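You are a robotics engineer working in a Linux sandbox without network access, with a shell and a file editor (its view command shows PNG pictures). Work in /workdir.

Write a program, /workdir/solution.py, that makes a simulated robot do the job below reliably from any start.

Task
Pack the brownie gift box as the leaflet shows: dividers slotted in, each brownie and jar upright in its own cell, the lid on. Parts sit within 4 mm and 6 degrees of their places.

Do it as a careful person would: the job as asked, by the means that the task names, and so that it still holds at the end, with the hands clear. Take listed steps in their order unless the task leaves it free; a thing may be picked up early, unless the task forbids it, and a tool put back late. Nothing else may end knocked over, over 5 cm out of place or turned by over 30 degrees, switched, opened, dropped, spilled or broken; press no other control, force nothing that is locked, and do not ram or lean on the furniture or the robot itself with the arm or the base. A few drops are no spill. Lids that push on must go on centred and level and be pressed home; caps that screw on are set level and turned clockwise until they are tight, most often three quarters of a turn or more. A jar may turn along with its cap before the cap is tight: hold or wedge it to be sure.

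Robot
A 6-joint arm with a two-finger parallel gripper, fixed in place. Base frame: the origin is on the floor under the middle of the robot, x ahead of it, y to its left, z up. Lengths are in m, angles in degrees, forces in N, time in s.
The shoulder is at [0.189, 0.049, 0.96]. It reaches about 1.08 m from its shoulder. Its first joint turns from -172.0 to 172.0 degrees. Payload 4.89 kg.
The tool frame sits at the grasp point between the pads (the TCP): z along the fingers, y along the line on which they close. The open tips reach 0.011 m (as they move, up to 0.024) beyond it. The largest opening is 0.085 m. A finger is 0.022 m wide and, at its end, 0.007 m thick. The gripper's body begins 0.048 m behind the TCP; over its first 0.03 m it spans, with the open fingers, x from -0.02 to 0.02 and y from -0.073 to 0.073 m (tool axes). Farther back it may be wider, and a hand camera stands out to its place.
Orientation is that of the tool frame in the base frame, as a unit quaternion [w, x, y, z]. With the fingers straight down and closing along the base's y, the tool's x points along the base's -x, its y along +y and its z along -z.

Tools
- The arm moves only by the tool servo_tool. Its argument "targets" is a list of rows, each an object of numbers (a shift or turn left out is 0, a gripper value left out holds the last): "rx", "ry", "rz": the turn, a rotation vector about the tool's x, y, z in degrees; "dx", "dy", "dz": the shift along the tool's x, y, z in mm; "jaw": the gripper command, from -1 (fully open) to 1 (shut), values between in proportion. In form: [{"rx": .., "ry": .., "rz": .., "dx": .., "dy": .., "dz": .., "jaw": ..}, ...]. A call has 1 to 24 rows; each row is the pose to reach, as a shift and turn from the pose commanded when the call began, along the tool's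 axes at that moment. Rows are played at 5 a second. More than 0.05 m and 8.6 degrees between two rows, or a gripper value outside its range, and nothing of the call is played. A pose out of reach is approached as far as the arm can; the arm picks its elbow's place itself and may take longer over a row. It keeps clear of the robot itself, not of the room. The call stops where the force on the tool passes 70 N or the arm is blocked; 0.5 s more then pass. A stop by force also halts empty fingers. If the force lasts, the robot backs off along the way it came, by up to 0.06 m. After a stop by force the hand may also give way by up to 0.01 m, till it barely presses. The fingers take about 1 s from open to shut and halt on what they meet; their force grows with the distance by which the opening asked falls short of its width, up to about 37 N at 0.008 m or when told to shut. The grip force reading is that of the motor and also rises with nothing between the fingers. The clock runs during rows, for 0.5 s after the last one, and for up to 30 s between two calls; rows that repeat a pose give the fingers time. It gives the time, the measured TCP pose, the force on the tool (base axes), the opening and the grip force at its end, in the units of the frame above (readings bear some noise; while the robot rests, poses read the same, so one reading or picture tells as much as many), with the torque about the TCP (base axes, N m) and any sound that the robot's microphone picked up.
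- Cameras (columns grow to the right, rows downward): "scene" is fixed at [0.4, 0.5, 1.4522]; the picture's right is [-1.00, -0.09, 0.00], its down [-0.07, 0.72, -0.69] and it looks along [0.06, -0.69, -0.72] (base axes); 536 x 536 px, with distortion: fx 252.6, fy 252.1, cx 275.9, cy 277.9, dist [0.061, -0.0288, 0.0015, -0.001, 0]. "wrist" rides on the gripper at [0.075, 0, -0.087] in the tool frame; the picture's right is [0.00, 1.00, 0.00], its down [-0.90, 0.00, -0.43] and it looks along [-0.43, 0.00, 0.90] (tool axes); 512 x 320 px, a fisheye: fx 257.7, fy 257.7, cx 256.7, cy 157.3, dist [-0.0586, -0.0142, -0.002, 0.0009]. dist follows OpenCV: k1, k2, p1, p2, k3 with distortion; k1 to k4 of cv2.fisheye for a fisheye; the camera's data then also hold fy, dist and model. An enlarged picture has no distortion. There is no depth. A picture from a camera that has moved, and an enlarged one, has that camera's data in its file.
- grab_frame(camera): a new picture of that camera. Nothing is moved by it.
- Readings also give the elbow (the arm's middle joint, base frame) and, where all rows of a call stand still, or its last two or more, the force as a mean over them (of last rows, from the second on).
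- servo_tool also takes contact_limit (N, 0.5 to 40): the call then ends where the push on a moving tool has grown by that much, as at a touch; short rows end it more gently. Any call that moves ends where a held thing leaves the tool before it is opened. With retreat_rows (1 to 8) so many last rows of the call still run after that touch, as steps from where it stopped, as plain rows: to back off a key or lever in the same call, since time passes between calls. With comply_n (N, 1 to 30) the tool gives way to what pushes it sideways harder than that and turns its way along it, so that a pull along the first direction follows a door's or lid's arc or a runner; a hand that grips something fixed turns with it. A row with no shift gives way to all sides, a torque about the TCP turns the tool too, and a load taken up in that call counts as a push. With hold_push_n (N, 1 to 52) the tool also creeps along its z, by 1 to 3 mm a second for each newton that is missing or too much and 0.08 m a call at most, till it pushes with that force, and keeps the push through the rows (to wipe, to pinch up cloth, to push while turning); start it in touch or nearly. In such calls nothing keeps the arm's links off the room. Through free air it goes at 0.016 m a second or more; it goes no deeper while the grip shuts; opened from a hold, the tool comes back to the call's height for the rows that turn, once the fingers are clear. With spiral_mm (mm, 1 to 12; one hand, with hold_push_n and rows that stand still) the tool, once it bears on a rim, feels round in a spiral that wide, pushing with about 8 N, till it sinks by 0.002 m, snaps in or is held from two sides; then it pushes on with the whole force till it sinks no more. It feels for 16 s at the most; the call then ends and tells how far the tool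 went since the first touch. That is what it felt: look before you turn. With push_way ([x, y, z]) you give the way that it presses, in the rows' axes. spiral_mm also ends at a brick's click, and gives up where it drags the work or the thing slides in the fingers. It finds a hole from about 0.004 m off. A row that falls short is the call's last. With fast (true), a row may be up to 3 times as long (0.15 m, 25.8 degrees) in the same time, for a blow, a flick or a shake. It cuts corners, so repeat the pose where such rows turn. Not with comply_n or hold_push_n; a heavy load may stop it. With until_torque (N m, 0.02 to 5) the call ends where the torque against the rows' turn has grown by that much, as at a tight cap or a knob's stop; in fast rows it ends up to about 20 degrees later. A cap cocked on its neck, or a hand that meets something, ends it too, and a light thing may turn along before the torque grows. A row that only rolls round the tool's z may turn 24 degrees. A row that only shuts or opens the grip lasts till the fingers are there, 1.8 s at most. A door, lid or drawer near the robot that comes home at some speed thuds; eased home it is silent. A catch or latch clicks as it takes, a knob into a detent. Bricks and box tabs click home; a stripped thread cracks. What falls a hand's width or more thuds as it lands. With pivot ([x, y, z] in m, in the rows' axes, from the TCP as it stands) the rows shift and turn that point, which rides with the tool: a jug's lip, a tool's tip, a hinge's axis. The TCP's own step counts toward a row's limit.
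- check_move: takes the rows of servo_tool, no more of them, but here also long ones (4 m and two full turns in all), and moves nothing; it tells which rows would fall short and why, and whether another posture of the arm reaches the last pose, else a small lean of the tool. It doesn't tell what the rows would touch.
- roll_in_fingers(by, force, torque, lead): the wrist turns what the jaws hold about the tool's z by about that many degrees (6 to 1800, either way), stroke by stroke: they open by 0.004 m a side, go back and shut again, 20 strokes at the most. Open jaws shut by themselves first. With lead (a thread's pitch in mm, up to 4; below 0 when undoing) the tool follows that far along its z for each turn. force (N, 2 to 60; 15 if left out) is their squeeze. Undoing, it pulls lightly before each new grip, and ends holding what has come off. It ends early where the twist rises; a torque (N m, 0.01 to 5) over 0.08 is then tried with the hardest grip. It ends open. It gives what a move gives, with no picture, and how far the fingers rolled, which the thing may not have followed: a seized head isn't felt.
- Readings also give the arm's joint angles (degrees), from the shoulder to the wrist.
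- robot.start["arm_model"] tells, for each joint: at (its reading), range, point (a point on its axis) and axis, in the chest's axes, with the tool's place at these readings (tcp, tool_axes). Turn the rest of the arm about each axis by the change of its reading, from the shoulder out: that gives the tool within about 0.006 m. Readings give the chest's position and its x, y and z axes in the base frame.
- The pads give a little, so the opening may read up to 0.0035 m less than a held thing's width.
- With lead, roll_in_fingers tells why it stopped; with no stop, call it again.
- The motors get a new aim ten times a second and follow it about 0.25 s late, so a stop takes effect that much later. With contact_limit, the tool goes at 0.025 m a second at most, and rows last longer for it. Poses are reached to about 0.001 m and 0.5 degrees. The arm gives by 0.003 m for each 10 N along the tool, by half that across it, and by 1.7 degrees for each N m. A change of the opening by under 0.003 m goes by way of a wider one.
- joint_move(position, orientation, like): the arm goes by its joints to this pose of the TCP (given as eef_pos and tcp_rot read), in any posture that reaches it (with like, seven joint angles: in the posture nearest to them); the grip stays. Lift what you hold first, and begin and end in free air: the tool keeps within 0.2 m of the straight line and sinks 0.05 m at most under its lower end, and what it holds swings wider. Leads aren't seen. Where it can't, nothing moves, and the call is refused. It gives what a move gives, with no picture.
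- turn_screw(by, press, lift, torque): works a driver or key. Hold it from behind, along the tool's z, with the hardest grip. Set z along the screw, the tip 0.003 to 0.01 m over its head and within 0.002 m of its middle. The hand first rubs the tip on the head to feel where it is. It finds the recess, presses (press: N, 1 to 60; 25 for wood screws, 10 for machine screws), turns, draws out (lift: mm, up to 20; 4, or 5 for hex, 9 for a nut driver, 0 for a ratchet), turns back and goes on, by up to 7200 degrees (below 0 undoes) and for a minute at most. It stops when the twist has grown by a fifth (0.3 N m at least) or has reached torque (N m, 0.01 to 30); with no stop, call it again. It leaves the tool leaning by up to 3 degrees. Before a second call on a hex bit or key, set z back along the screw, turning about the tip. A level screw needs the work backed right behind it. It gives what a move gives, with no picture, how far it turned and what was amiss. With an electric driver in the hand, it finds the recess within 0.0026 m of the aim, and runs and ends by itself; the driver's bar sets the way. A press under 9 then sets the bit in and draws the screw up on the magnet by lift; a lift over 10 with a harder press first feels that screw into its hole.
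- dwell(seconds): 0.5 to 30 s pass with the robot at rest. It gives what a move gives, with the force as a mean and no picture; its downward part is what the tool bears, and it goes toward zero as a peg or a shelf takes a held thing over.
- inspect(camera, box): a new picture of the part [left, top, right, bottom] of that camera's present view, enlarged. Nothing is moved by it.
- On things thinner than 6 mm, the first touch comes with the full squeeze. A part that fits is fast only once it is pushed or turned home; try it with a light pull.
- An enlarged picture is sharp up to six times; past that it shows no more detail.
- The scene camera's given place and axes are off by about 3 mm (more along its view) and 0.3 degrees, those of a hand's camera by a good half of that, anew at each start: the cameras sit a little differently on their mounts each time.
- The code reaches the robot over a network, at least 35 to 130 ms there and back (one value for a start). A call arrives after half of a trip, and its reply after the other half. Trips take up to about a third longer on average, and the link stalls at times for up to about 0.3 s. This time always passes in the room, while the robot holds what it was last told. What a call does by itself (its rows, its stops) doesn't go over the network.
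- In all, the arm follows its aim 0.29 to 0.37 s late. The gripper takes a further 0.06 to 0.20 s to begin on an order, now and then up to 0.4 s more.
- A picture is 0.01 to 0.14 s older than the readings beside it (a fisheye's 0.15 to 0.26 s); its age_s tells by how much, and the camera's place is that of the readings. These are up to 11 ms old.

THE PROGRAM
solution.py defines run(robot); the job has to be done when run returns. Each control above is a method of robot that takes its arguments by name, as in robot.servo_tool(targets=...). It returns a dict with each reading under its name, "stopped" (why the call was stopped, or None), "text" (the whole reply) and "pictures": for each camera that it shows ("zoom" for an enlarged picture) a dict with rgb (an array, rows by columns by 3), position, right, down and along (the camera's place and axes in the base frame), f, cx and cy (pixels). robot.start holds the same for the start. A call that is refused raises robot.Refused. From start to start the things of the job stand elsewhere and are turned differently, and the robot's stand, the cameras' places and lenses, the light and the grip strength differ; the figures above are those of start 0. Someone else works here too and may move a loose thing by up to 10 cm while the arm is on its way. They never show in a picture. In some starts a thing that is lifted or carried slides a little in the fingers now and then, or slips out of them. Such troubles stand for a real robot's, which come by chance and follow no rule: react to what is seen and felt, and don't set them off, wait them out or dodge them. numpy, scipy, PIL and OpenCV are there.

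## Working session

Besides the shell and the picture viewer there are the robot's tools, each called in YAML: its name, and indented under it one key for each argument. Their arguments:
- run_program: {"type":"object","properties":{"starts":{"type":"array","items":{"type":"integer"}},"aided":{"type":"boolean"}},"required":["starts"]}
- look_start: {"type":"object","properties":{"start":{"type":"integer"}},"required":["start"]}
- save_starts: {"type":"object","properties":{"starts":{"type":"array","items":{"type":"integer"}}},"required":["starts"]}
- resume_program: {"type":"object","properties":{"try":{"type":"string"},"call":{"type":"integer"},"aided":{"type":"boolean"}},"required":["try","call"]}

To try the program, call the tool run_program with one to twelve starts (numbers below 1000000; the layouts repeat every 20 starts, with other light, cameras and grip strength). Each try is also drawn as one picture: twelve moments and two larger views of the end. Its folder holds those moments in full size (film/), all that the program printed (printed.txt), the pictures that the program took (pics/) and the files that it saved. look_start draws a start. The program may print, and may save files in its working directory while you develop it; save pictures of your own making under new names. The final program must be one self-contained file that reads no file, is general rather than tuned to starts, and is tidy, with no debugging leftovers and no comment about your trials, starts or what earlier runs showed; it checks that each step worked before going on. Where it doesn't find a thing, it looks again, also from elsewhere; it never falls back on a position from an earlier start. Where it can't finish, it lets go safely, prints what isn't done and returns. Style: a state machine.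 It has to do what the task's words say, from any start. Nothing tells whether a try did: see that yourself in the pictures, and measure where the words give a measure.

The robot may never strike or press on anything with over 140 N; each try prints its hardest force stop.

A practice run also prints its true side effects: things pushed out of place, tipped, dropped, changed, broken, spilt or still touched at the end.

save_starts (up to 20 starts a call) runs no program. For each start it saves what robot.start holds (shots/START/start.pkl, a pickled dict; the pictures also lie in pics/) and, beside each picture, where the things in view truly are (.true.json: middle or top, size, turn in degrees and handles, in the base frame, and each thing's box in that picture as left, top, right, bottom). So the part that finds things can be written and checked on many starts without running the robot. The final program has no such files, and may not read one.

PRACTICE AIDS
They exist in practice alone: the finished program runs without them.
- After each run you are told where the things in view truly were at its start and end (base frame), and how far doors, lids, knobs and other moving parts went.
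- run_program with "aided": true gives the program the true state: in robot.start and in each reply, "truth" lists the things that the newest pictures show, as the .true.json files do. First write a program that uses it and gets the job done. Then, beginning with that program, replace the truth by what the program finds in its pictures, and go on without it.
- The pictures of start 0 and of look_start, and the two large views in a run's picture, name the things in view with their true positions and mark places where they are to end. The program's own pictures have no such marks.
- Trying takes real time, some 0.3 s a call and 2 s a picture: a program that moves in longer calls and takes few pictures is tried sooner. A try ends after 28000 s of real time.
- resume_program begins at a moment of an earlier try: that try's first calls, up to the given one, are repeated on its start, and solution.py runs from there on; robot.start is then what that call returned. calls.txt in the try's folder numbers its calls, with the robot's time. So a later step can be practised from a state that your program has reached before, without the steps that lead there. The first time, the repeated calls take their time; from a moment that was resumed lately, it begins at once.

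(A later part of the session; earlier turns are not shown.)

```bash
cd /workdir && cat src/60_parts.py
```

```text
# ---------------------------------------------------------------- the box and the fixtures
# The box frame lies in the middle of the rim: x across the box, away from the robot, y along it.

TABLE_HEIGHT = 0.74
RIM_HEIGHT, BOX_DEPTH = 46 * MM, 38 * MM
BOX_HALF, BOX_INNER = np.array([82.5, 107.5]) * MM, np.array([73.5, 98.5]) * MM
PITCH, SLOT_WIDTH, SLOT_DEPTH = 50 * MM, 4 * MM, 5.5 * MM
LEAFLET_WIDTH, LEAFLET_HEIGHT, LEAFLET_LEAN = 0.42, 0.30, 30
RACK_HALF, RACK_HEIGHT, RACK_TOP = np.array([55, 84]) * MM, 18 * MM, 40 * MM
RACK_PLACES = [("long", 72 * MM), ("long", 36 * MM), ("short", 0), ("short", -36 * MM), ("short", -72 * MM)]


@functools.cache
def box_outline(slots):
    outline = Outline()
    for axis, side in itertools.product((0, 1), (1, -1)):
        out, along = np.eye(3)[axis] * side, np.eye(3)[1 - axis]
        outer, inner, length = BOX_HALF[axis], BOX_INNER[axis], BOX_HALF[1 - axis] - 6 * MM
        outline.line(out * outer - along * length, out * outer + along * length, 24, out, 1, "rim")
        cells = 4 - axis
        for middle in (np.arange(cells) - (cells - 1) / 2) * PITCH:
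            outline.line(out * inner + along * (middle - 18 * MM), out * inner + along * (middle + 18 * MM),
                         5, -out, 1, "rim", face=-out)
        for middle in (np.arange(cells - 1) - (cells - 2) / 2) * PITCH * slots:
            for wall in (1, -1) * slots:
                at = along * (middle + wall * SLOT_WIDTH / 2)
                outline.line(at + out * (inner + MM), at + out * (inner + SLOT_DEPTH - MM), 3,
                             -along * wall, 1, "slot")
    return outline


def box_walls(box):
    inner, outer = np.array([*BOX_INNER, 0]), np.array([*BOX_HALF, 0])
    return [Block.between(out * inner - along * outer - UP * BOX_DEPTH, (out + along) * outer, box)
            for out, along in SIDES]


def leaflet_outline():
    outline, half = Outline(), LEAFLET_WIDTH / 2
    slope = turn(y=LEAFLET_LEAN)[:3, 2]
    outline.line((0, -half, 0), (0, half, 0), 30, (-1, 0, 0))
    for side in (1, -1):
        foot = np.array([0, side * half, 0])
        outline.line(foot, foot + slope * LEAFLET_HEIGHT / 2, 20, (0, side, 0))
    return outline


# ---------------------------------------------------------------- the loose parts

PAD_HALF_WIDTH = 11 * MM


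class Hold(collections.namedtuple("Hold", "cost yaw tilt twist roll opening width bite offset pivot", defaults=[0])):
    """A way to pinch a part. The fingers close along the part's y axis turned by `yaw`, lean by
    `tilt` about that line, and reach `bite` below the top, `offset` from its middle. They are off
    square by `twist`, and by `roll` about a line `pivot` below the top."""

    def tool(self):
        """The tool in the part's frame."""
        along = PAD_HALF_WIDTH * np.sin(np.radians(self.tilt))
        askew = turn(z=self.twist) @ about(-self.pivot * UP, turn(x=self.roll))
        return (turn(z=self.yaw) @ askew @ shift(along - self.offset, 0, abs(along) - self.bite)
                @ FINGERS_DOWN @ turn(y=-self.tilt) @ shift(z=-tip_reach(self.width)))


class Part:
    """A loose thing of the job. Its frame lies in the middle of its top face."""

    turns = (0, 180)

    def __init__(self, kind, place):
        self.kind, self.pose = kind, place
        self.blocks = [Block.between((*-self.half, -self.height), (*self.half, 0), place)]

    def at(self, place):
        return type(self)(self.kind, place)

    def bounds(self, margin=0.0):
        return apply(self.blocks[0].frame, corners(self.blocks[0].half + (margin, margin, 0)))

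    def top(self):
        grid = np.array([(x, y, 0) for x in np.linspace(-1, 1, 6) for y in np.linspace(-1, 1, 4)])
        return apply(self.pose, grid * (*self.half - MM, 0))

    def approach(self, tool, distance):
        """The pose from which the tool comes in to take hold."""
        return shift(z=distance) @ tool

    def squeeze(self, hold):
        """The opening to ask for."""
        return 0.0

    def closed(self, hold):
        """What a hold becomes as the closing fingers square the part."""
        return hold._replace(twist=0)

    def shown_by(self, fit, views, white):
        """Whether what was fitted is this part."""
        return fit.support("top", "seam") > 0.5

    def slid(self, view, frame, slides, swings):
        """Poses that the part may have slid to between the fingers."""
        return [shift(*slide * MM) @ about(frame[:3, 3], turn(*view.tool[:3, 1] * swing)) @ frame
                for slide in slides for swing in swings]


class Divider(Part):
    height, press, slack = 35 * MM, 12, 16 * MM

    def __init__(self, kind, place):
        self.half = np.array([103 if kind == "long" else 78, 1.5]) * MM
        self.outline = self.shape(*self.half)
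        super().__init__(kind, place)

    @staticmethod
    @functools.cache
    def shape(length, skin):
        outline = Outline()
        for side in (1, -1):
            for start in np.arange(-2, 2) * PITCH:
                a, b = np.clip([start + 6 * MM, start + PITCH - 6 * MM], 9 * MM - length, length - 9 * MM)
                outline.line((a, side * skin, 0), (b, side * skin, 0), 8, (0, side, 0), tag="top")
            for end in (length, -length):
                outline.line((0.92 * end, side * skin, 0), (end, side * skin, 0), 3, (0, side, 0), tag="tip")
            outline.line((side * length, -skin / 2, 0), (side * length, skin / 2, 0), 4, (side, 0, 0),
                         tag="end", face=(side, 0, 1))
        return outline

    def holds(self):
        offset = PITCH / 2 if self.kind == "long" else 0
        return [Hold(0, yaw, 0, 0, 0, 16 * MM, 3 * MM, 18 * MM, offset) for yaw in self.turns]

    def shown_by(self, fit, views, white):
        return fit.support("top") > 0.35 and golden(views, self.at(fit.pose).top(), white) > 0.6

    def fit_ends(self, views, start, spread, reaches, blocks=()):
        """Slides the outline along the divider until it ends where the divider does."""
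        fits = {x: Fit(views, self.outline, start @ shift(x * MM), spread, reaches, blocks) for x in range(-12, 13, 4)}
        return fits[max(fits, key=lambda x: sum(map(fits[x].support, ("top", "tip", "end"))) - abs(x) / 60)]

    def fit_standing(self, views, blocks):
        starts = [self.pose @ shift(y=y * MM) @ turn(z=yaw) for y in np.arange(-9, 9.1) for yaw in np.arange(-5, 5.1, 0.5)]
        rough = starts[np.argmax(sum(self.outline.scan(view, starts, MM) for view in views))]
        return self.fit_ends(views, rough, (4, 1, 0.3, 0.01, 0.01, 0.5), (1.5, 1.2, 0.8), blocks)

    def fit_held(self, view):
        return self.fit_ends([view], self.pose, (3, 2, 0.01, 0.01, 0.01, 1), (2.5, 1.2, 0.6, 0.4))

    def fit_seated(self, view, blocks):
        starts = [self.pose @ shift(y=y * MM) for y in (0, 1, -1)]
        return best_fit([view], self.outline, starts, (1, 1, 0.01, 0.01, 0.01, 1), (1.5, 1, 0.7), blocks)


class Fallen(Divider):
    """A divider that has been dropped and rests in any attitude."""

    middle = -Divider.height / 2 * UP

    @staticmethod
    @functools.cache
    def shape(length, skin):
        outline, down = Outline(), -Divider.height * UP
        x, y, _ = np.eye(3)
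        notches, span = ((-1, 0, 1), (0.1, 0.45)) if length > BOX_HALF[0] else ((-0.5, 0.5), (0.55, 0.9))
        for face, side in itertools.product((y, -y), (1, -1)):
            end, edge = face * skin + side * length * x, face * skin + (side < 0) * down
            outline.silhouette(end, end + down, 10, (face, side * x), 0, "end")
            outline.silhouette(edge - length * x, edge + length * x, 24, (face, side * UP), 0, "side")
            for notch in notches:
                wall = face * skin + (notch * PITCH + side * SLOT_WIDTH / 2) * x
                outline.line(wall + span[0] * down, wall + span[1] * down, 3, -side * x, tag="notch", face=face)
        return outline

    def holds(self):
        """By the top if a finger gets behind it, or else flat, by its two long edges."""
        usual, *_ = super().holds()
        holds = []
        for yaw in self.turns:
            for offset, roll in itertools.product((usual.offset, PITCH), (0, 15, -15, 30, -30, 45, -45, 52, -52)):
                holds.append(Hold(abs(roll) / 10 + 4 * (offset > usual.offset), yaw, 0, 0, roll,
                                  round(16 + 0.3 * abs(roll)) * MM, usual.width, (16 + 0.08 * abs(roll)) * MM,
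                                  offset, 15 * MM))
            _, y, z = (self.pose @ turn(z=yaw))[2, :3]
            roll = np.copysign(np.clip(np.degrees(np.arctan2(abs(y), z)), 62, 118), -y)
            width = self.height * abs(np.sin(np.radians(roll)))
            offsets = np.linspace(-1, 1, 9) * (self.half[0] - 8 * MM)
            for (cost, bite), tilt, offset in itertools.product(((10, 24), (14, 13)), (0, 20, -20), offsets):
                holds.append(Hold(cost + abs(offset) / 0.03 + abs(tilt) / 10, yaw, tilt, 0, roll, self.height + 10 * MM,
                                  width, bite * MM, offset, self.height / 2))
        return holds

    @staticmethod
    def flat(hold):
        return abs(hold.roll) > 60

    def approach(self, tool, distance):
        return tool @ shift(z=-distance)

    def squeeze(self, hold):
        return self.flat(hold) * (hold.width - 4 * MM)

    def closed(self, hold):
        return hold._replace(roll=np.copysign(90, hold.roll) * self.flat(hold))

    def covered(self, frames, gold):
        """For each of many poses, how much of a GoldMap's gold the divider would cover."""
        x, z = np.meshgrid(np.linspace(-1, 1, 41)[1::2] * self.half[0], np.linspace(0, -self.height, 15)[1::2])
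        points = np.array([apply(frame, np.stack([x, 0 * x, z], -1).reshape(-1, 3)) for frame in frames])
        ray = (gold.view.eye - points) @ frames[:, :3, :3]
        area = np.abs(ray) @ (0, self.height, 2 * self.half[1]) / np.linalg.norm(ray, axis=-1) ** 3
        return (gold.at(points) * area).sum(1)

    def fit_anyhow(self, golds, blocks):
        """A random search that narrows in on the gold, then a fit of the edges with either one as the top."""
        best = np.array([self.pose @ about(self.middle, turn(x=roll)) for roll in range(0, 180, 15)])
        random = np.random.default_rng(0)
        for spread in np.outer(0.75 ** np.arange(8), (10, 8, 8, 12, 5, 5)):
            moves = np.array([about(self.middle, nudge(change)) for change in random.normal(0, spread, (600, 6))])
            frames = np.concatenate([best, np.resize(best, moves.shape) @ moves])
            best = frames[np.argsort(-sum(self.covered(frames, gold) for gold in golds))[:12]]
        starts = [frame @ about(self.middle, turn(x=roll)) for frame in best[::4] for roll in (0, 180)]
        starts = [start for start in starts if lean(start) < 150]
        return best_fit([gold.view for gold in golds], self.outline, starts, (3, 3, 3, 6, 2, 2), (4, 2.5, 1.2), blocks)


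class Sweet(Part):
    """A brownie or a jar."""

    turns, press, slack = (0, 90, 180, 270), 0, 2.5 * MM

    def __init__(self, kind, place):
        self.round = kind == "jar"
        self.width, self.height = (39 * MM, 34 * MM) if self.round else (41 * MM, 30 * MM)
        self.half, self.outline = np.full(2, self.width / 2), self.shape(self.round)
        super().__init__(kind, place)

    @staticmethod
    @functools.cache
    def shape(round_, glare=False):
        if round_:
            outline = Outline().ring(19 * MM, 0, "top", UP, 0.8 * MM).ring(19 * MM, -8.7 * MM, "seam", -UP)
            outline.ring(19.65 * MM, -15.8 * MM, "side", sign=1).ring(19.65 * MM, -27 * MM, "side", sign=-1)
            return outline.ring(19.65 * MM, -34 * MM, "side", -UP, 4 * MM)
        half = (20.1 * MM, 20.1 * MM)
        outline = Outline().slab(half, -1.1 * MM, -5.2 * MM, 1.5 * MM, ("top", "", "seam"))
        if glare:
            outline.rectangle((18.6 * MM, 18.6 * MM), 0, 8, 1, "glare")
        return outline.slab(half, -5.2 * MM, -30 * MM, 1.5 * MM, ("", "side", "side"))

    def resting(self, spot, attitude):
        """The pose in which the sweet rests on this spot: upright, on a side or upside down."""
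        tall = self.width if abs(attitude[2, 2]) < 0.5 else self.height
        return shift(*spot + tall / 2 * UP) @ attitude @ shift(z=self.height / 2)

    def holds(self):
        yaws, twists = (range(0, 360, 15), (0,)) if self.round else (self.turns, (0, 12, -12, 24, -24))
        return [Hold(abs(tilt) / 10 + abs(twist) / 5 + abs(roll) / 3 + 1.5 * (margin < 14), yaw, tilt, twist, roll,
                     self.width + round(margin + 0.6 * abs(twist) + 0.3 * abs(roll)) * MM, self.width, 12 * MM, 0)
                for yaw, tilt, twist, roll, margin in itertools.product(
                    yaws, range(-50, 51, 10), twists, (0, 8, -8, 16, -16), (14, 9))]

    def squeeze(self, hold):
        return hold.width - 4 * MM

    def shown_by(self, fit, views, white):
        return fit.support("top", "seam") > 0.5 and sweet_kind(views, fit.pose, self.round, white, ()) in (None, self.kind)

    def fit_standing(self, views, blocks):
        middle = shift(z=-self.height / 2)
        upright = shift(*self.pose[:3, 3]) @ turn(z=heading(self.pose))
        starts = [self.pose] + [upright @ shift(z=z * MM) for z in (0, 4, -4)]
        starts += [upright @ middle @ turn(*8 * out) @ inv(middle) for out, _ in SIDES]
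        return best_fit(views, self.outline, starts, (6, 6, 6, 8, 8, 5), (6, 4, 2.5, 1.2), blocks)

    def fit_held(self, view):
        starts = self.slid(view, self.pose, np.outer((0, -4, -8), UP), (0, 10, -10, 20, -20))
        rough = best_fit([view], self.outline, starts, (6, 6, 6, 8, 8, 5), (6, 4, 2.5, 1.2, 0.8)).pose
        across = unit(np.cross(view.tool[:3, 1], rough[:3, 3] - view.eye))
        starts = self.slid(view, rough, np.outer((0, 3, -3), across), (0, 5, -5, 12, -12))
        return best_fit([view], self.outline, starts, (6, 6, 6, 8, 8, 5), (2.5, 1.5, 1, 0.8))

    def fit_seated(self, view, blocks):
        starts = [self.pose @ shift(x * MM, y * MM) for x in (0, 2, -2) for y in (0, 2, -2)]
        starts += [] if self.round else [self.pose @ turn(z=yaw) for yaw in (6, -6)]
        outline, spin = self.shape(self.round, glare=self.kind == "toffee"), 0.01 if self.round else 4
        return best_fit([view], outline, starts, (2, 2, 0.01, 0.01, 0.01, spin), (2, 1.2, 0.8), blocks)


class Toppled(Sweet):
    """A sweet that lies on a side or upside down. Its own top still carries its frame."""

    @staticmethod
    @functools.cache
    def shape(round_):
        if round_:
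            outline = copy.copy(Sweet.shape(round_))
            for out, _ in SIDES:
                outline.line(-1 * MM * UP, -8 * MM * UP, 2, out, radius=19 * MM)
                outline.line(-13 * MM * UP, -30 * MM * UP, 4, out, radius=19.65 * MM)
            return outline
        outline = Outline().slab((20.1 * MM, 20.1 * MM), -1.1 * MM, -30 * MM, 1.5 * MM, ("top", "side", "side"))
        for out, along in SIDES:
            middle = out * 20.1 * MM - 5.2 * MM * UP
            outline.line(middle - along * 18 * MM, middle + along * 18 * MM, 12, -UP, 1, "seam", out)
        return outline

    def holds(self):
        """Holds that lean by about 45 degrees allow a quarter turn; the others just move the sweet."""
        holds = []
        for yaw, side, slant in itertools.product(self.turns, (1, -1), (45, 35, 55, 20, 0)):
            tilt = 90 * round(lean(self.pose) / 90) - slant
            bite = 12 * MM if tilt < 120 else self.height - 12 * MM + 2 * PAD_HALF_WIDTH * np.sin(np.radians(tilt))
            if abs((self.pose @ turn(z=yaw))[2, 1]) < 0.5:
                holds.append(Hold(abs(slant - 45) / 5, yaw, side * tilt, 0, 0, self.width + 14 * MM,
                                  self.width, bite, side * 3 * MM))
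        return holds

    def shown_by(self, fit, views, white):
        return fit.support() > 0.45

    def fit_among(self, views, attitudes, reach, blocks):
        """The best fit in any of these attitudes, on the table within `reach` of the present place."""
        spot = np.append(apply(self.pose, -self.height / 2 * UP)[:2], TABLE_HEIGHT + 3 * MM)
        steps = np.arange(-reach, reach + MM, 3 * MM)
        shifts, starts = np.array([shift(x, y) for x in steps for y in steps]), []
        for attitude in attitudes:
            frames = shifts @ self.resting(spot, attitude)
            scores = sum(self.outline.scan(view, frames, 2 * MM) for view in views)
            starts.append((scores.max(), frames[scores.argmax()]))
        starts = [frame for _, frame in sorted(starts, key=lambda start: -start[0])[:12]]
        starts += [self.pose] * int(lean(self.pose) > 45)
        return best_fit(views, self.outline, starts, (4, 4, 4, 6, 6, 0.01 if self.round else 6), (4, 2.5, 1.2), blocks)

    def fit_unknown(self, views, blocks):
        attitudes = [turn(z=yaw) @ turn(y=tip) for tip, span in ((90, 360), (180, 90)) for yaw in range(0, span, 10)]
        return self.fit_among(views, attitudes, 24 * MM, blocks)

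    def fit_standing(self, views, blocks):
        attitudes = [turn(z=yaw) @ pose(self.pose[:3, :3]) for yaw in (0, 8, -8, 16, -16)]
        return self.fit_among(views, attitudes, 12 * MM, blocks)


class Lid(Part):
    half, height, border = np.array([85.5, 110.5]) * MM, 18 * MM, 18.45 * MM
    press, slack = 20, 9 * MM
    bow = np.array([25, 8.9, 22]) * MM
    outline = (Outline().slab(half, 0, -height, 0, ("top", "", "side"))
               .rectangle(half - border, 0, 16, 1, "top"))

    def __init__(self, kind, place):
        super().__init__(kind, place)
        self.blocks.append(Block.between(self.bow * (-1, -1, 0), self.bow, place))

    def holds(self):
        return [Hold(abs(tilt) / 10 + 3 * (yaw % 180 > 0), yaw, tilt, 0, 0, width + 16 * MM, width, -4 * MM, 0)
                for yaw, width in zip((0, 90, 180, 270), 2 * self.bow[[1, 0, 1, 0]]) for tilt in range(-50, 51, 5)]

    def fit_standing(self, views, blocks):
        return Fit(views, self.outline, self.pose, (8, 8, 3, 2, 2, 4), (9, 5, 2.5, 1.2), blocks)

    def fit_held(self, view):
        starts = self.slid(view, self.pose, np.outer((0, -6), UP), (0, 6, -6, 12, -12))
        return best_fit([view], self.outline, starts, (6, 6, 6, 6, 6, 3), (6, 4, 2.5, 1.2, 0.8))

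    def fit_seated(self, view, blocks):
        return self.fit_standing([view], blocks)


def packing_order():
    """The leaflet's steps: each part with its place in the box frame."""
    level = shift(z=Divider.height - BOX_DEPTH)
    steps = [Divider("long", level @ shift(x * PITCH) @ turn(z=90)) for x in (-0.5, 0.5)]
    steps += [Divider("short", level @ shift(y=y * PITCH)) for y in (0, -1, 1)]
    cells = dict(jar=[(0, 0.5)], toffee=[(1, 0.5), (0, 1.5)], pistachio=[(1, -0.5)],
                 raspberry=[(1, 1.5)], blondie=[(1, -1.5)])
    for kind, places in cells.items():
        for place, side in itertools.product(places, (1, -1)):
            sweet = Sweet(kind, shift(*side * PITCH * np.array(place), -BOX_DEPTH))
            steps.append(sweet.at(sweet.pose @ shift(z=sweet.height)))
    return steps + [Lid("lid", shift(z=2 * MM))]
```

```bash
cd /workdir && cat src/70_bench.py src/65_find.py
```

```text
# ---------------------------------------------------------------- the work bench

TABLE_SPAN = ((-0.22, 0.52), (-0.52, 0.6))
SURVEY_SPOTS = [(-0.06, 0), (-0.06, -0.27), (0.17, -0.27), (0.17, 0), (0.24, 0.3), (-0.02, 0.28)]


class Setback(Exception):
    """A step did not work out."""


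class NoWay(Setback):
    """The hand has no clear way to a pose and has not moved."""


class Bench:
    """What is known of the table and the things on it, and the ways to look at them."""

    def __init__(self, robot):
        self.arm = Arm(robot)
        self.room = Room(self.arm)
        self.box = self.table = self.white = self.rack = self.bare = None
        self.racked = list(RACK_PLACES)
        self.load, self.done = None, []

    def skin(self, opening):
        """Points on the hand and on the part that it carries."""
        blocks = self.load.blocks if self.load else []
        return np.vstack([hand_skin(round(opening, 3)), *(block.skin(0.015) for block in blocks)])

    def move(self, *goals, **options):
        if not self.arm.move(*goals, **options):
            raise Setback("a move was cut short")

    def go(self, goal, opening=None, skip=()):
        """Takes the hand to `goal` on a clear route."""
        gap, route = self.room.route(self.arm.aim, goal, self.skin(max(self.arm.opening, opening or 0)), skip)
        DBG.log('      route', round(gap * 1000), route and len(route))  # DBG
        if route is None:
            raise NoWay("there is no clear way to move")
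        self.move(*route, step=45 * MM if gap > 12 * MM else 20 * MM, opening=opening)

    def look_at(self, points, distance, yaws=(), slants=(20, 30, 40, 50)):
        """A picture of these points, taken along one of the given headings if there is room."""
        target = points.mean(0)
        outward = np.degrees(np.arctan2(*(target - self.arm.kinematics.foot)[1::-1]))
        yaws = [*yaws, outward, outward + 30, outward - 30]
        tools = [sighting(target, distance, yaw, slant, 14) for slant in slants for yaw in yaws]
        self.go(self.room.roomiest(tools, self.skin(FULL_OPENING)), FULL_OPENING)
        return self.arm.look(points)

    def glance(self, spot, radius, distance, yaw):
        """A picture of this part of the table, in a list; none if the hand cannot get there."""
        points = apply(self.table, corners([radius, radius, 0]) + (*spot, 0))
        try:
            return [self.look_at(points, distance, [heading(self.table) + yaw])]
        except NoWay:
            return []

    def rim_corners(self, margin):
        return apply(self.box, corners([*BOX_HALF + margin, 0]))

    def chart(self, height, step):
        return Chart(self.table @ shift(z=height), *TABLE_SPAN, step)

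    def screens(self):
        """The fixtures that can hide a part."""
        return self.room.blocks(skip=["table", "walls", "jig", *self.room.parts])

    def set_box(self, box):
        self.box, self.table = box, box @ shift(z=-RIM_HEIGHT)
        self.room.hub = box @ shift(-0.04, 0, 0.1)
        self.room.fixtures.update(
            table=[Block.between((-0.22, -1, -0.04), (1, 1, 0), self.table)],
            jig=[Block.between((*-BOX_HALF - margin, 0), (*BOX_HALF + margin, height), self.table)
                 for margin, height in ((10 * MM, 16 * MM), (22 * MM, 5 * MM))],
            box=[Block.between((*-BOX_HALF, -RIM_HEIGHT), (*BOX_HALF, 0), box)])

    def confirm_box(self, guess):
        """Looks at a supposed place of the box from above; tells whether the box is there."""
        if guess[:3, 0] @ (guess[:3, 3] - self.arm.kinematics.foot) < 0:
            guess = guess @ turn(z=180)
        self.go(sighting(apply(guess, (0.04, -0.03, 0)), 0.42, heading(guess), 22, 18), FULL_OPENING)
        view = self.arm.look(apply(guess, corners([*BOX_HALF + 0.03, 0])))
        (_, place), = find_box([view], Chart(guess, (-0.15, 0.15), (-0.17, 0.17), 2 * MM), np.arange(-9, 9.1, 1.5))
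        fit = Fit([view], box_outline(False), place, (5, 5, 3, 0.01, 0.01, 2), (4, 3, 1.5))
        DBG.log('      box', round(fit.support(), 2), DBG.P(fit.pose))  # DBG
        if fit.support() > 0.5:
            self.set_box(fit.pose)
        return self.box is not None

    def track_box(self, view, blocks=()):
        """Follows the small shifts of the box in its jig."""
        fit = Fit([view], box_outline(False), self.box, (3, 3, 0.01, 0.01, 0.01, 0.5), (3, 1.5, 1, 0.7), blocks)
        DBG.log('      track', round(fit.support(), 2), DBG.P(inv(self.box) @ fit.pose))  # DBG
        if fit.support() > 0.5:
            self.set_box(fit.pose)

    def map_fixtures(self, views, doubt):
        """Enters the walls and the leaflet, whose ends may be out by `doubt`."""
        self.room.fixtures["walls"] = find_side_walls(views, self.table, self.white)
        leaflet = find_leaflet(views, self.table, self.white)
        if leaflet is None:
            raise Setback("the leaflet is not in view")
        half = LEAFLET_WIDTH / 2 + doubt
        self.room.fixtures["leaflet"] = [
            Block.between((0, -half, 0), (0.01, half, LEAFLET_HEIGHT), leaflet @ turn(y=LEAFLET_LEAN)),
            Block.between((0.06, -half, 0), (0.15, half, 0.09), leaflet)]

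    def map_rack(self, views):
        """Enters the rack and the dividers that have not been taken from it."""
        if not self.racked:
            return
        chart, yaws, doubt = self.chart(RACK_TOP, 2 * MM), np.arange(-180, 180, 2.0), 0
        if self.rack is not None:
            chart, yaws = Chart(self.rack, (-0.26, 0.26), (-0.26, 0.26), 2 * MM), np.arange(-30, 31, 2.0)
            doubt = np.interp(np.linalg.norm(chart.local, axis=-1), (0.005, 0.02, 0.11, 0.12), (0, 0.2, 0.2, 2))
        others = [block for part in (*self.room.parts, *self.packed()) if not self.slots_of(part) for block in part.blocks]
        rack = find_rack(views, chart, yaws, self.white, self.room.fixtures["box"], others, self.racked, doubt)
        if rack is not None:
            self.room.parts = [part for part in self.room.parts if not self.slots_of(part)]
            self.room.parts += [Divider(kind, rack @ shift(y=y)) for kind, y in self.racked]
            self.rack, self.room.fixtures["rack"] = rack, [
                Block.between((*-RACK_HALF, -RACK_TOP), (*RACK_HALF, RACK_HEIGHT - RACK_TOP), rack)]

    def slots_of(self, part):
        """The entries of `racked` that this part stands for."""
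        return [(kind, y) for kind, y in self.racked if kind == part.kind and self.rack is not None
                and type(part) is Divider and apart(self.rack @ shift(y=y), part.pose) < 17 * MM]

    def remeasure(self, part, views):
        """Replaces a mapped part by what these views show of it; returns it, or None if it is gone."""
        self.room.parts.remove(part)
        blocks = self.screens() + [block for other in self.room.parts for block in other.blocks]
        fit = part.fit_standing(views, blocks)
        DBG.log('      remeasure', part.kind, round(fit.support("top", "seam"), 2), round(fit.support("side", "end"), 2), DBG.P(inv(part.pose) @ fit.pose), 'z', round(fit.pose[2, 3] - part.height - .74, 4), 'lean', round(lean(fit.pose), 1))  # DBG
        if not part.shown_by(fit, views, self.white) or self.taken(part.at(fit.pose)):
            return None
        self.room.parts.append(part.at(fit.pose))
        return self.room.parts[-1]

    def map_sweets(self, views, sure=()):
        """Checks the mapped parts that these views show, other than the sure ones, and enters new sweets."""
        for part in list(self.room.parts):
            showing = [view for view in views if view.sees(part.top(), self.screens()).mean() > 0.85
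                       and unit(view.eye - part.pose[:3, 3])[2] > 0.5]
            if showing and part not in sure and not isinstance(part, Divider):
                self.remeasure(part, showing)
        self.room.parts += find_sweets(views, self.chart(0.034, 1.5 * MM), self.white, self.screens(), self.room.parts)

    def map_lid(self, views):
        if not self.mapped("lid"):
            self.room.parts += find_lid(views, self.chart(Lid.height, 3 * MM), self.screens())

    def map_strays(self, views):
        """Takes a closer look at whatever these views show on the table that the map lacks."""
        for place in find_strays(views, self.chart(0, 3 * MM), self.white, self.room.blocks(skip=["table"])):
            closer = []
            for yaw in (45, -45):
                if all(block.distance(place[:3, 3]) > 10 * MM for part in self.room.parts for block in part.blocks):
                    closer += self.glance((inv(self.table) @ place)[:2, 3], 0.07, 0.26, yaw)
                    self.map_sweets(closer)
            if len(closer) == 2:
                self.map_toppled(closer, place)

    def map_toppled(self, views, place):
        blocks = self.screens() + [block for part in self.room.parts for block in part.blocks]
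        fits = {part: part.fit_unknown(views, blocks) for part in (Toppled("jar", place), Toppled("brownie", place))}
        part = max(fits, key=lambda part: fits[part].evidence())
        DBG.log('      toppled', [(q.kind, round(f.support(), 2), round(f.evidence()), round(lean(f.pose))) for q, f in fits.items()], DBG.P(fits[part].pose))  # DBG
        if fits[part].evidence() > 15 and not self.taken(part.at(fits[part].pose)):
            self.room.parts.append(part.at(fits[part].pose))

    def gold_maps(self, views):
        """The gold in these views that no known thing accounts for."""
        known = [block for part in (*self.room.parts, *self.packed()) for block in part.blocks]
        return [GoldMap(view, self.white, known + self.room.fixtures["leaflet"]) for view in views]

    def map_fallen(self, views, kind):
        """Enters a divider that these views show anywhere, up to the height of one standing on the box."""
        charts = [self.chart(height * MM, 3 * MM) for height in range(2, 65, 15)]
        guess = find_fallen(self.gold_maps(views), charts, kind)
        if guess:
            self.measure_fallen(guess)

    def measure_fallen(self, guess):
        """Measures a dropped divider from three sides; enters and returns it if it is there."""
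        spot = (inv(self.table) @ guess.blocks[0].frame)[:2, 3]
        views = [view for yaw in (70, 0, -70) for view in self.glance(spot, 0.12, 0.3, yaw)]
        if len(views) < 2:
            return None
        fit = guess.fit_anyhow(self.gold_maps(views), self.room.fixtures["leaflet"])
        DBG.log('      anyhow', [v.n for v in views], round(fit.support("side"), 2), round(fit.support("end"), 2), round(fit.support("notch"), 2), DBG.P(fit.pose), 'lean', round(lean(fit.pose)))  # DBG
        if fit.support("side") < 0.4 or fit.support("end") < 0.3:
            return None
        self.room.parts.insert(0, guess.at(fit.pose))
        return self.room.parts[0]

    def packed(self):
        return [part.at(self.box @ part.pose) for part in self.done]

    def taken(self, part):
        """Whether a mapped part already fills the place of this one; a fallen divider may lean on it."""
        return any(other.blocks[0].distance(part.blocks[0].frame[:3, 3]) < 12 * MM
                   for other in self.room.parts if not isinstance(other, Fallen))

    def map_bare_table(self, views):
        """Notes the places around the box where there is plain table to stand a sweet on."""
        chart = Chart(self.table, (-0.22, 0.3), (-0.45, 0.45), 5 * MM)
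        plain = cv2.blur(bare_table(views, chart, self.white), (15, 15), borderType=cv2.BORDER_CONSTANT) > 0.9
        self.bare = chart.points[::3, ::3][plain[::3, ::3]]

    def free_spots(self):
        """The plain places on the table, those with the most room around them first."""
        gaps = np.min([block.distance(self.bare + 0.04 * UP) for block in self.room.blocks(skip=["table"])], 0)
        return self.bare[np.argsort(0.1 * np.linalg.norm(self.bare - self.box[:3, 3], axis=1) - gaps.clip(0, 0.1))]

    def mapped(self, kind):
        return [part for part in self.room.parts if part.kind == kind and not isinstance(part, Toppled)]

# ---------------------------------------------------------------- finding things

WHITE_OVER_TABLE = np.array([0.10, 0.08])
HUES = {"raspberry": (-10, 30), "toffee": (-75, -35), "jar": (-92, -68), "pistachio": (-120, -80)}


def tints(image):
    """Red and blue against green, from log colours: these do not change with shade."""
    return image[..., ::2] - image[..., 1:2]


def along_lines(image, lines, yaw, chart):
    return cv2.filter2D(image.astype(np.float32), -1, line_kernel(lines, yaw, chart.step),
                        borderType=cv2.BORDER_CONSTANT)


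def find_box(views, chart, yaws, count=1):
    """The places that best match the box's bright rim: (score, pose)."""
    scores = 0
    for view in views:
        image, valid = view.flatten(chart)
        band = rectangle_scores(image.mean(2), valid, chart, (BOX_HALF + BOX_INNER) / 2, 9 * MM, 0.15, yaws)
        scores = scores + np.maximum(band, 0)
    return peaks(scores, chart, yaws, 0.1, count)


def fit_box(views, guess):
    """The box's exact pose, together with the camera's place on its mount."""
    starts = [guess] + [guess @ shift(*corner) for corner in corners(4 * MM)]
    return best_fit(views, box_outline(True), starts, (5, 5, 5, 0.01, 0.01, 2), (6, 4, 2.5, 1.5, 1, 0.7), calibrate=True)


def find_white(view, table):
    """The tint that white has in this light, judged from the green table around the box."""
    image, valid = view.flatten(Chart(table, (-0.2, 0.2), (-0.45, 0.45), 4 * MM))
    found = tints(image)[valid]
    rank = np.argsort(found[:, 0])
    return np.median(found[rank[len(rank) // 10:len(rank) // 3]], 0) + WHITE_OVER_TABLE


def bare_table(views, chart, white):
    """1 where the chart shows the table's green, -1 where it shows something else."""
    total = 0
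    for view in views:
        image, valid = view.flatten(chart)
        red = tints(cv2.blur(image, (3, 3)))[..., 0] - white[0]
        total = total + np.clip(-1 - red / (WHITE_OVER_TABLE[0] / 2), -1, 1) * valid
    return np.clip(total, -1, 1)


def find_side_walls(views, table, white):
    """Blocks for whatever stands beyond the table's ends, as far as these are in view."""
    chart = Chart(table, (-0.18, 0.18), (-0.8, 0.8), 2 * MM)
    green = bare_table(views, chart, white)
    y = chart.local[0, :, 1][(green > 0).mean(0) > 0.15]
    return [Block.between((-0.2, end, -0.1), (1, end + side, 1), table)
            for end, side in ((y.min(), -1), (y.max(), 1))]


def find_leaflet(views, table, white):
    chart, yaws = Chart(table, (0.05, 0.5), (-0.6, 0.5), 4 * MM), np.arange(-30, 31, 2.0)
    green, half = bare_table(views, chart, white), LEAFLET_WIDTH / 2
    lines = [((x, -half), (x, half), weight) for x, weight in ((-0.01, 0.3), (0.01, -0.2), (0.04, -0.2))]
    lines += [((0, side * (half + gap)), (0.03, side * (half + gap)), weight)
              for side in (1, -1) for gap, weight in ((0.015, 0.075), (-0.01, -0.075))]
    score, place = peaks(np.array([along_lines(green, lines, yaw, chart) for yaw in yaws]), chart, yaws, 0.1, 1)[0]
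    return Fit(views, leaflet_outline(), place, (15, 15, 0.1, 0.01, 0.01, 3), (8, 4, 2)).pose if score > 0.4 else None


def goldness(colours, white):
    return np.clip((white[1] - tints(colours)[..., 1]) / 0.5, 0, 1)


def golden(views, points, white):
    """How golden these points look, from 0 to 1, in the view that shows it best."""
    return max((goldness(logs(view.sample(view.project(points))), white)[seen].mean()
                for view in views if (seen := view.sees(points)).mean() > 0.5), default=0)


def find_rack(views, chart, yaws, white, blocks, covers, places, doubt):
    """The rack's frame at the dividers' tops, given the places that still hold a divider."""
    gold, count = 0, 0
    for view in views:
        image, valid = view.flatten(chart, blocks, covers)
        gold = gold + goldness(image, white) * valid
        count = count + valid
    gold, lines = gold / np.maximum(count, 1), []
    for kind, y in places:
        half = Divider(kind, np.eye(4)).half[0]
        lines += [((-half, y), (half, y), 1)] + [((-half, y + gap), (half, y + gap), -0.3) for gap in (-0.018, 0.018)]
        for side, (gap, weight) in itertools.product((1, -1), ((-0.012, 0.2), (0.012, -0.2))):
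            lines.append(((side * half, y), (side * (half + gap), y), weight))
    scores = np.array([along_lines(gold, lines, yaw, chart) for yaw in yaws]) / len(places)
    (score, place), = peaks(scores - doubt, chart, yaws, 0.1, 1)
    DBG.log('      rack', round(score, 2), DBG.P(place))  # DBG
    return place if score > 0.35 else None


class GoldMap:
    """Where a view shows gold (1) or something else (-1); 0 over the given blocks and out of view."""

    def __init__(self, view, white, blocks):
        red, blue = np.moveaxis(tints(logs(cv2.blur(view.colour, (3, 3)))) - white, -1, 0)
        gold = np.clip((-blue - np.maximum(0.24, 1.9 * red)) / 0.08, -1, 1) * view.free_mask(blocks)
        self.view, self.map = view, gold.astype(np.float32)

    def at(self, points):
        pixels = self.view.project(points)
        return lookup(self.map, pixels) * self.view.inside(pixels)


def find_fallen(golds, charts, kind):
    """A divider at the likeliest place on these charts, where all views show a golden streak, or None."""
    half, yaws, found = Divider(kind, np.eye(4)).half[0], np.arange(0, 180, 4.0), []
    lines = [((-half, y), (half, y), weight) for y, weight in ((0, 0.8), (-0.012, 0.1), (0.012, 0.1))]
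    lines += [((side * half, 0), (side * (half + 0.02), 0), -0.1) for side in (1, -1)]
    for chart in charts:
        votes = np.array([gold.at(chart.points) for gold in golds])
        share = votes.sum(0) / np.maximum(np.abs(votes).sum(0), 1)
        found += peaks(np.array([along_lines(share, lines, yaw, chart) for yaw in yaws]), chart, yaws, 0.1, 1)
    score, place = max(found, key=lambda peak: peak[0])
    DBG.log('      fallen', round(score, 2), DBG.P(place))  # DBG
    return Fallen(kind, place @ shift(*-Fallen.middle)) if score > 0.3 else None


def find_lid(views, chart, blocks):
    scores, yaws = 0, np.arange(-90, 90, 3.0)
    for view in views:
        image, valid = view.flatten(chart, blocks)
        band = rectangle_scores(tints(image)[..., 0], valid, chart, Lid.half - Lid.border / 2, Lid.border, 0.25, yaws)
        scores = np.maximum(scores, band)
    (score, place), = peaks(scores, chart, yaws, 0.1, 1)
    fit = Lid("lid", place).fit_standing(views, blocks)
    DBG.log('      lid', round(score, 2), round(fit.support("top"), 2), DBG.P(fit.pose))  # DBG
    return [Lid("lid", fit.pose)] if score > 0.5 and fit.support("top") > 0.5 else []


def sweet_shapes(view, chart, blocks):
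    """Places on the chart's plane that are bordered like a brownie or a jar: (score, pose, round)."""
    chart = chart.seen_in(view)
    if chart is None:
        return []
    image, valid = view.flatten(chart, blocks)
    slope_x, slope_y = np.gradient(cv2.GaussianBlur(image, (0, 0), 0.8), axis=(0, 1))
    yaws, half, radius = np.arange(0, 90, 7.5), 20.1 * MM, 19 * MM
    squares, arcs = [], np.zeros((4, *valid.shape))
    for yaw in yaws:
        c, s = np.cos(np.radians(yaw)), np.sin(np.radians(yaw))
        first, second = (np.sqrt(np.square(slope_x * p + slope_y * q) @ np.ones(3)) for p, q in ((c, s), (-s, c)))
        square = 1
        for side in range(4):
            edge, angle = np.tanh(np.maximum((first - second) * (-1) ** side, 0) / 0.08) * valid, yaw + 90 * side
            square = square * (0.03 + along_lines(edge, [((half, -0.017), (half, 0.017), 1)], angle, chart))
            arcs[side] += along_lines(edge, [((radius, -MM), (radius, MM), 1 / len(yaws))], angle, chart)
        squares.append(square)
    stacks = {False: np.array(squares), True: (arcs + 0.03).prod(0, keepdims=True)}
    return [(score, place, round_) for round_, scores in stacks.items()
            for score, place in peaks(np.abs(scores) ** 0.25, chart, yaws, 0.012, 25) if score > 0.55]


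def top_kind(view, place, round_, white):
    """Names a sweet by its top in one view, as (saturation, kind or None).
    Glare bleaches a glossy top but for its border, so the hue is taken from the richest colours."""
    chart = Chart(place, (-0.01975, 0.02), (-0.01975, 0.02), MM / 2)
    colours, local = (cv2.resize(grid, (40, 40), interpolation=cv2.INTER_AREA)
                      for grid in (logs(view.sample(view.project(chart.points))), chart.local))
    reach = np.linalg.norm(local, 2 if round_ else np.inf, axis=-1) + round_ * MM
    tint, inner = tints(colours) - white, reach < 16 * MM
    saturation = np.hypot(*np.median(tint[inner], 0))
    richest = np.median(sorted(tint[reach < 20 * MM], key=np.linalg.norm)[-60:], 0)
    hue, kinds = np.degrees(np.arctan2(richest[1], richest[0])), ["jar"]
    if not round_:
        relief = (colours - median_filter(colours, (9, 9, 1)))[inner]
        sector = (np.arctan2(local[..., 1], local[..., 0])[inner] // (np.pi / 4)).astype(int) % 8
        if (np.bincount(sector, np.abs(relief).max(1) > 0.08) > 3).sum() < 7:
            return saturation, None
        darkest = np.percentile(relief[:, 1], 4)
        if darkest < -0.38 and saturation < 0.33 and -78 < hue < -25:
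            return saturation, "blondie"
        kinds = ["raspberry", "pistachio"] * int(darkest < -0.2) + ["toffee"] * int(darkest > -0.4)
    kinds = [kind for kind in kinds if HUES[kind][0] < hue < HUES[kind][1] and np.hypot(*richest) > 0.35]
    return saturation, next(iter(kinds), None)


def sweet_kind(views, place, round_, white, blocks):
    """Names a sweet by the view in which glare bleaches it least."""
    top = apply(place, corners([0.012, 0.012, 0]))
    names = [top_kind(view, place, round_, white) for view in views if view.sees(top, blocks).all()]
    return max(names, key=lambda name: name[0], default=(0, None))[1]


def find_sweets(views, chart, white, blocks, known=()):
    """The sweets other than the known parts that stand about upright, with their tops near the chart."""
    shapes, found = [shape for view in views for shape in sweet_shapes(view, chart, blocks)], []

    def taken(place):
        middle = apply(place, -15 * MM * UP)
        return any(block.distance(middle) < 8 * MM for block in blocks) or any(
            part.blocks[0].distance(middle) < (18 if isinstance(part, Divider) else 12) * MM for part in (*known, *found))

    for score, place, round_ in sorted(shapes, key=lambda shape: -shape[0]):
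        if taken(place) or score < 0.8 and sweet_kind(views, place, round_, white, blocks) is None:
            continue
        fit = Sweet("jar" if round_ else "brownie", place).fit_standing(views, blocks)
        kind = sweet_kind(views, fit.pose, round_, white, blocks)
        DBG.log('      shape', round(score, 2), kind, np.round(fit.pose[:3, 3], 3), round(fit.support("top", "seam"), 2), round(fit.support("side"), 2))  # DBG
        needed = max(0.5, 1.35 - score if kind in ("toffee", "jar") else 0)
        if kind and fit.support("top", "seam") > needed and not taken(fit.pose):
            found.append(Sweet(kind, fit.pose))
            found[-1].fit, found[-1].score = fit, score  # DBG
    return found


def find_strays(views, chart, white, blocks):
    """Places on the chart where something brown or golden shows that the blocks do not account for."""
    warm, count = 0, 0
    blocks = [Block(block.frame, block.half + 4 * MM) for block in blocks]
    for view in views:
        image, valid = view.flatten(chart, blocks)
        warm = warm + valid * ((tints(image) - white) @ (1, -1) > 0.25)
        count = count + valid
    share = cv2.blur(warm / np.maximum(count, 1), (int(30 * MM / chart.step),) * 2)
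    DBG.log('      strays', [(round(score, 2), np.round(place[:2, 3], 3)) for score, place in peaks(share[None], chart, [0], 0.06, 4)])  # DBG
    return [place for score, place in peaks(share[None], chart, [0], 0.06, 4) if score > 0.3]
```

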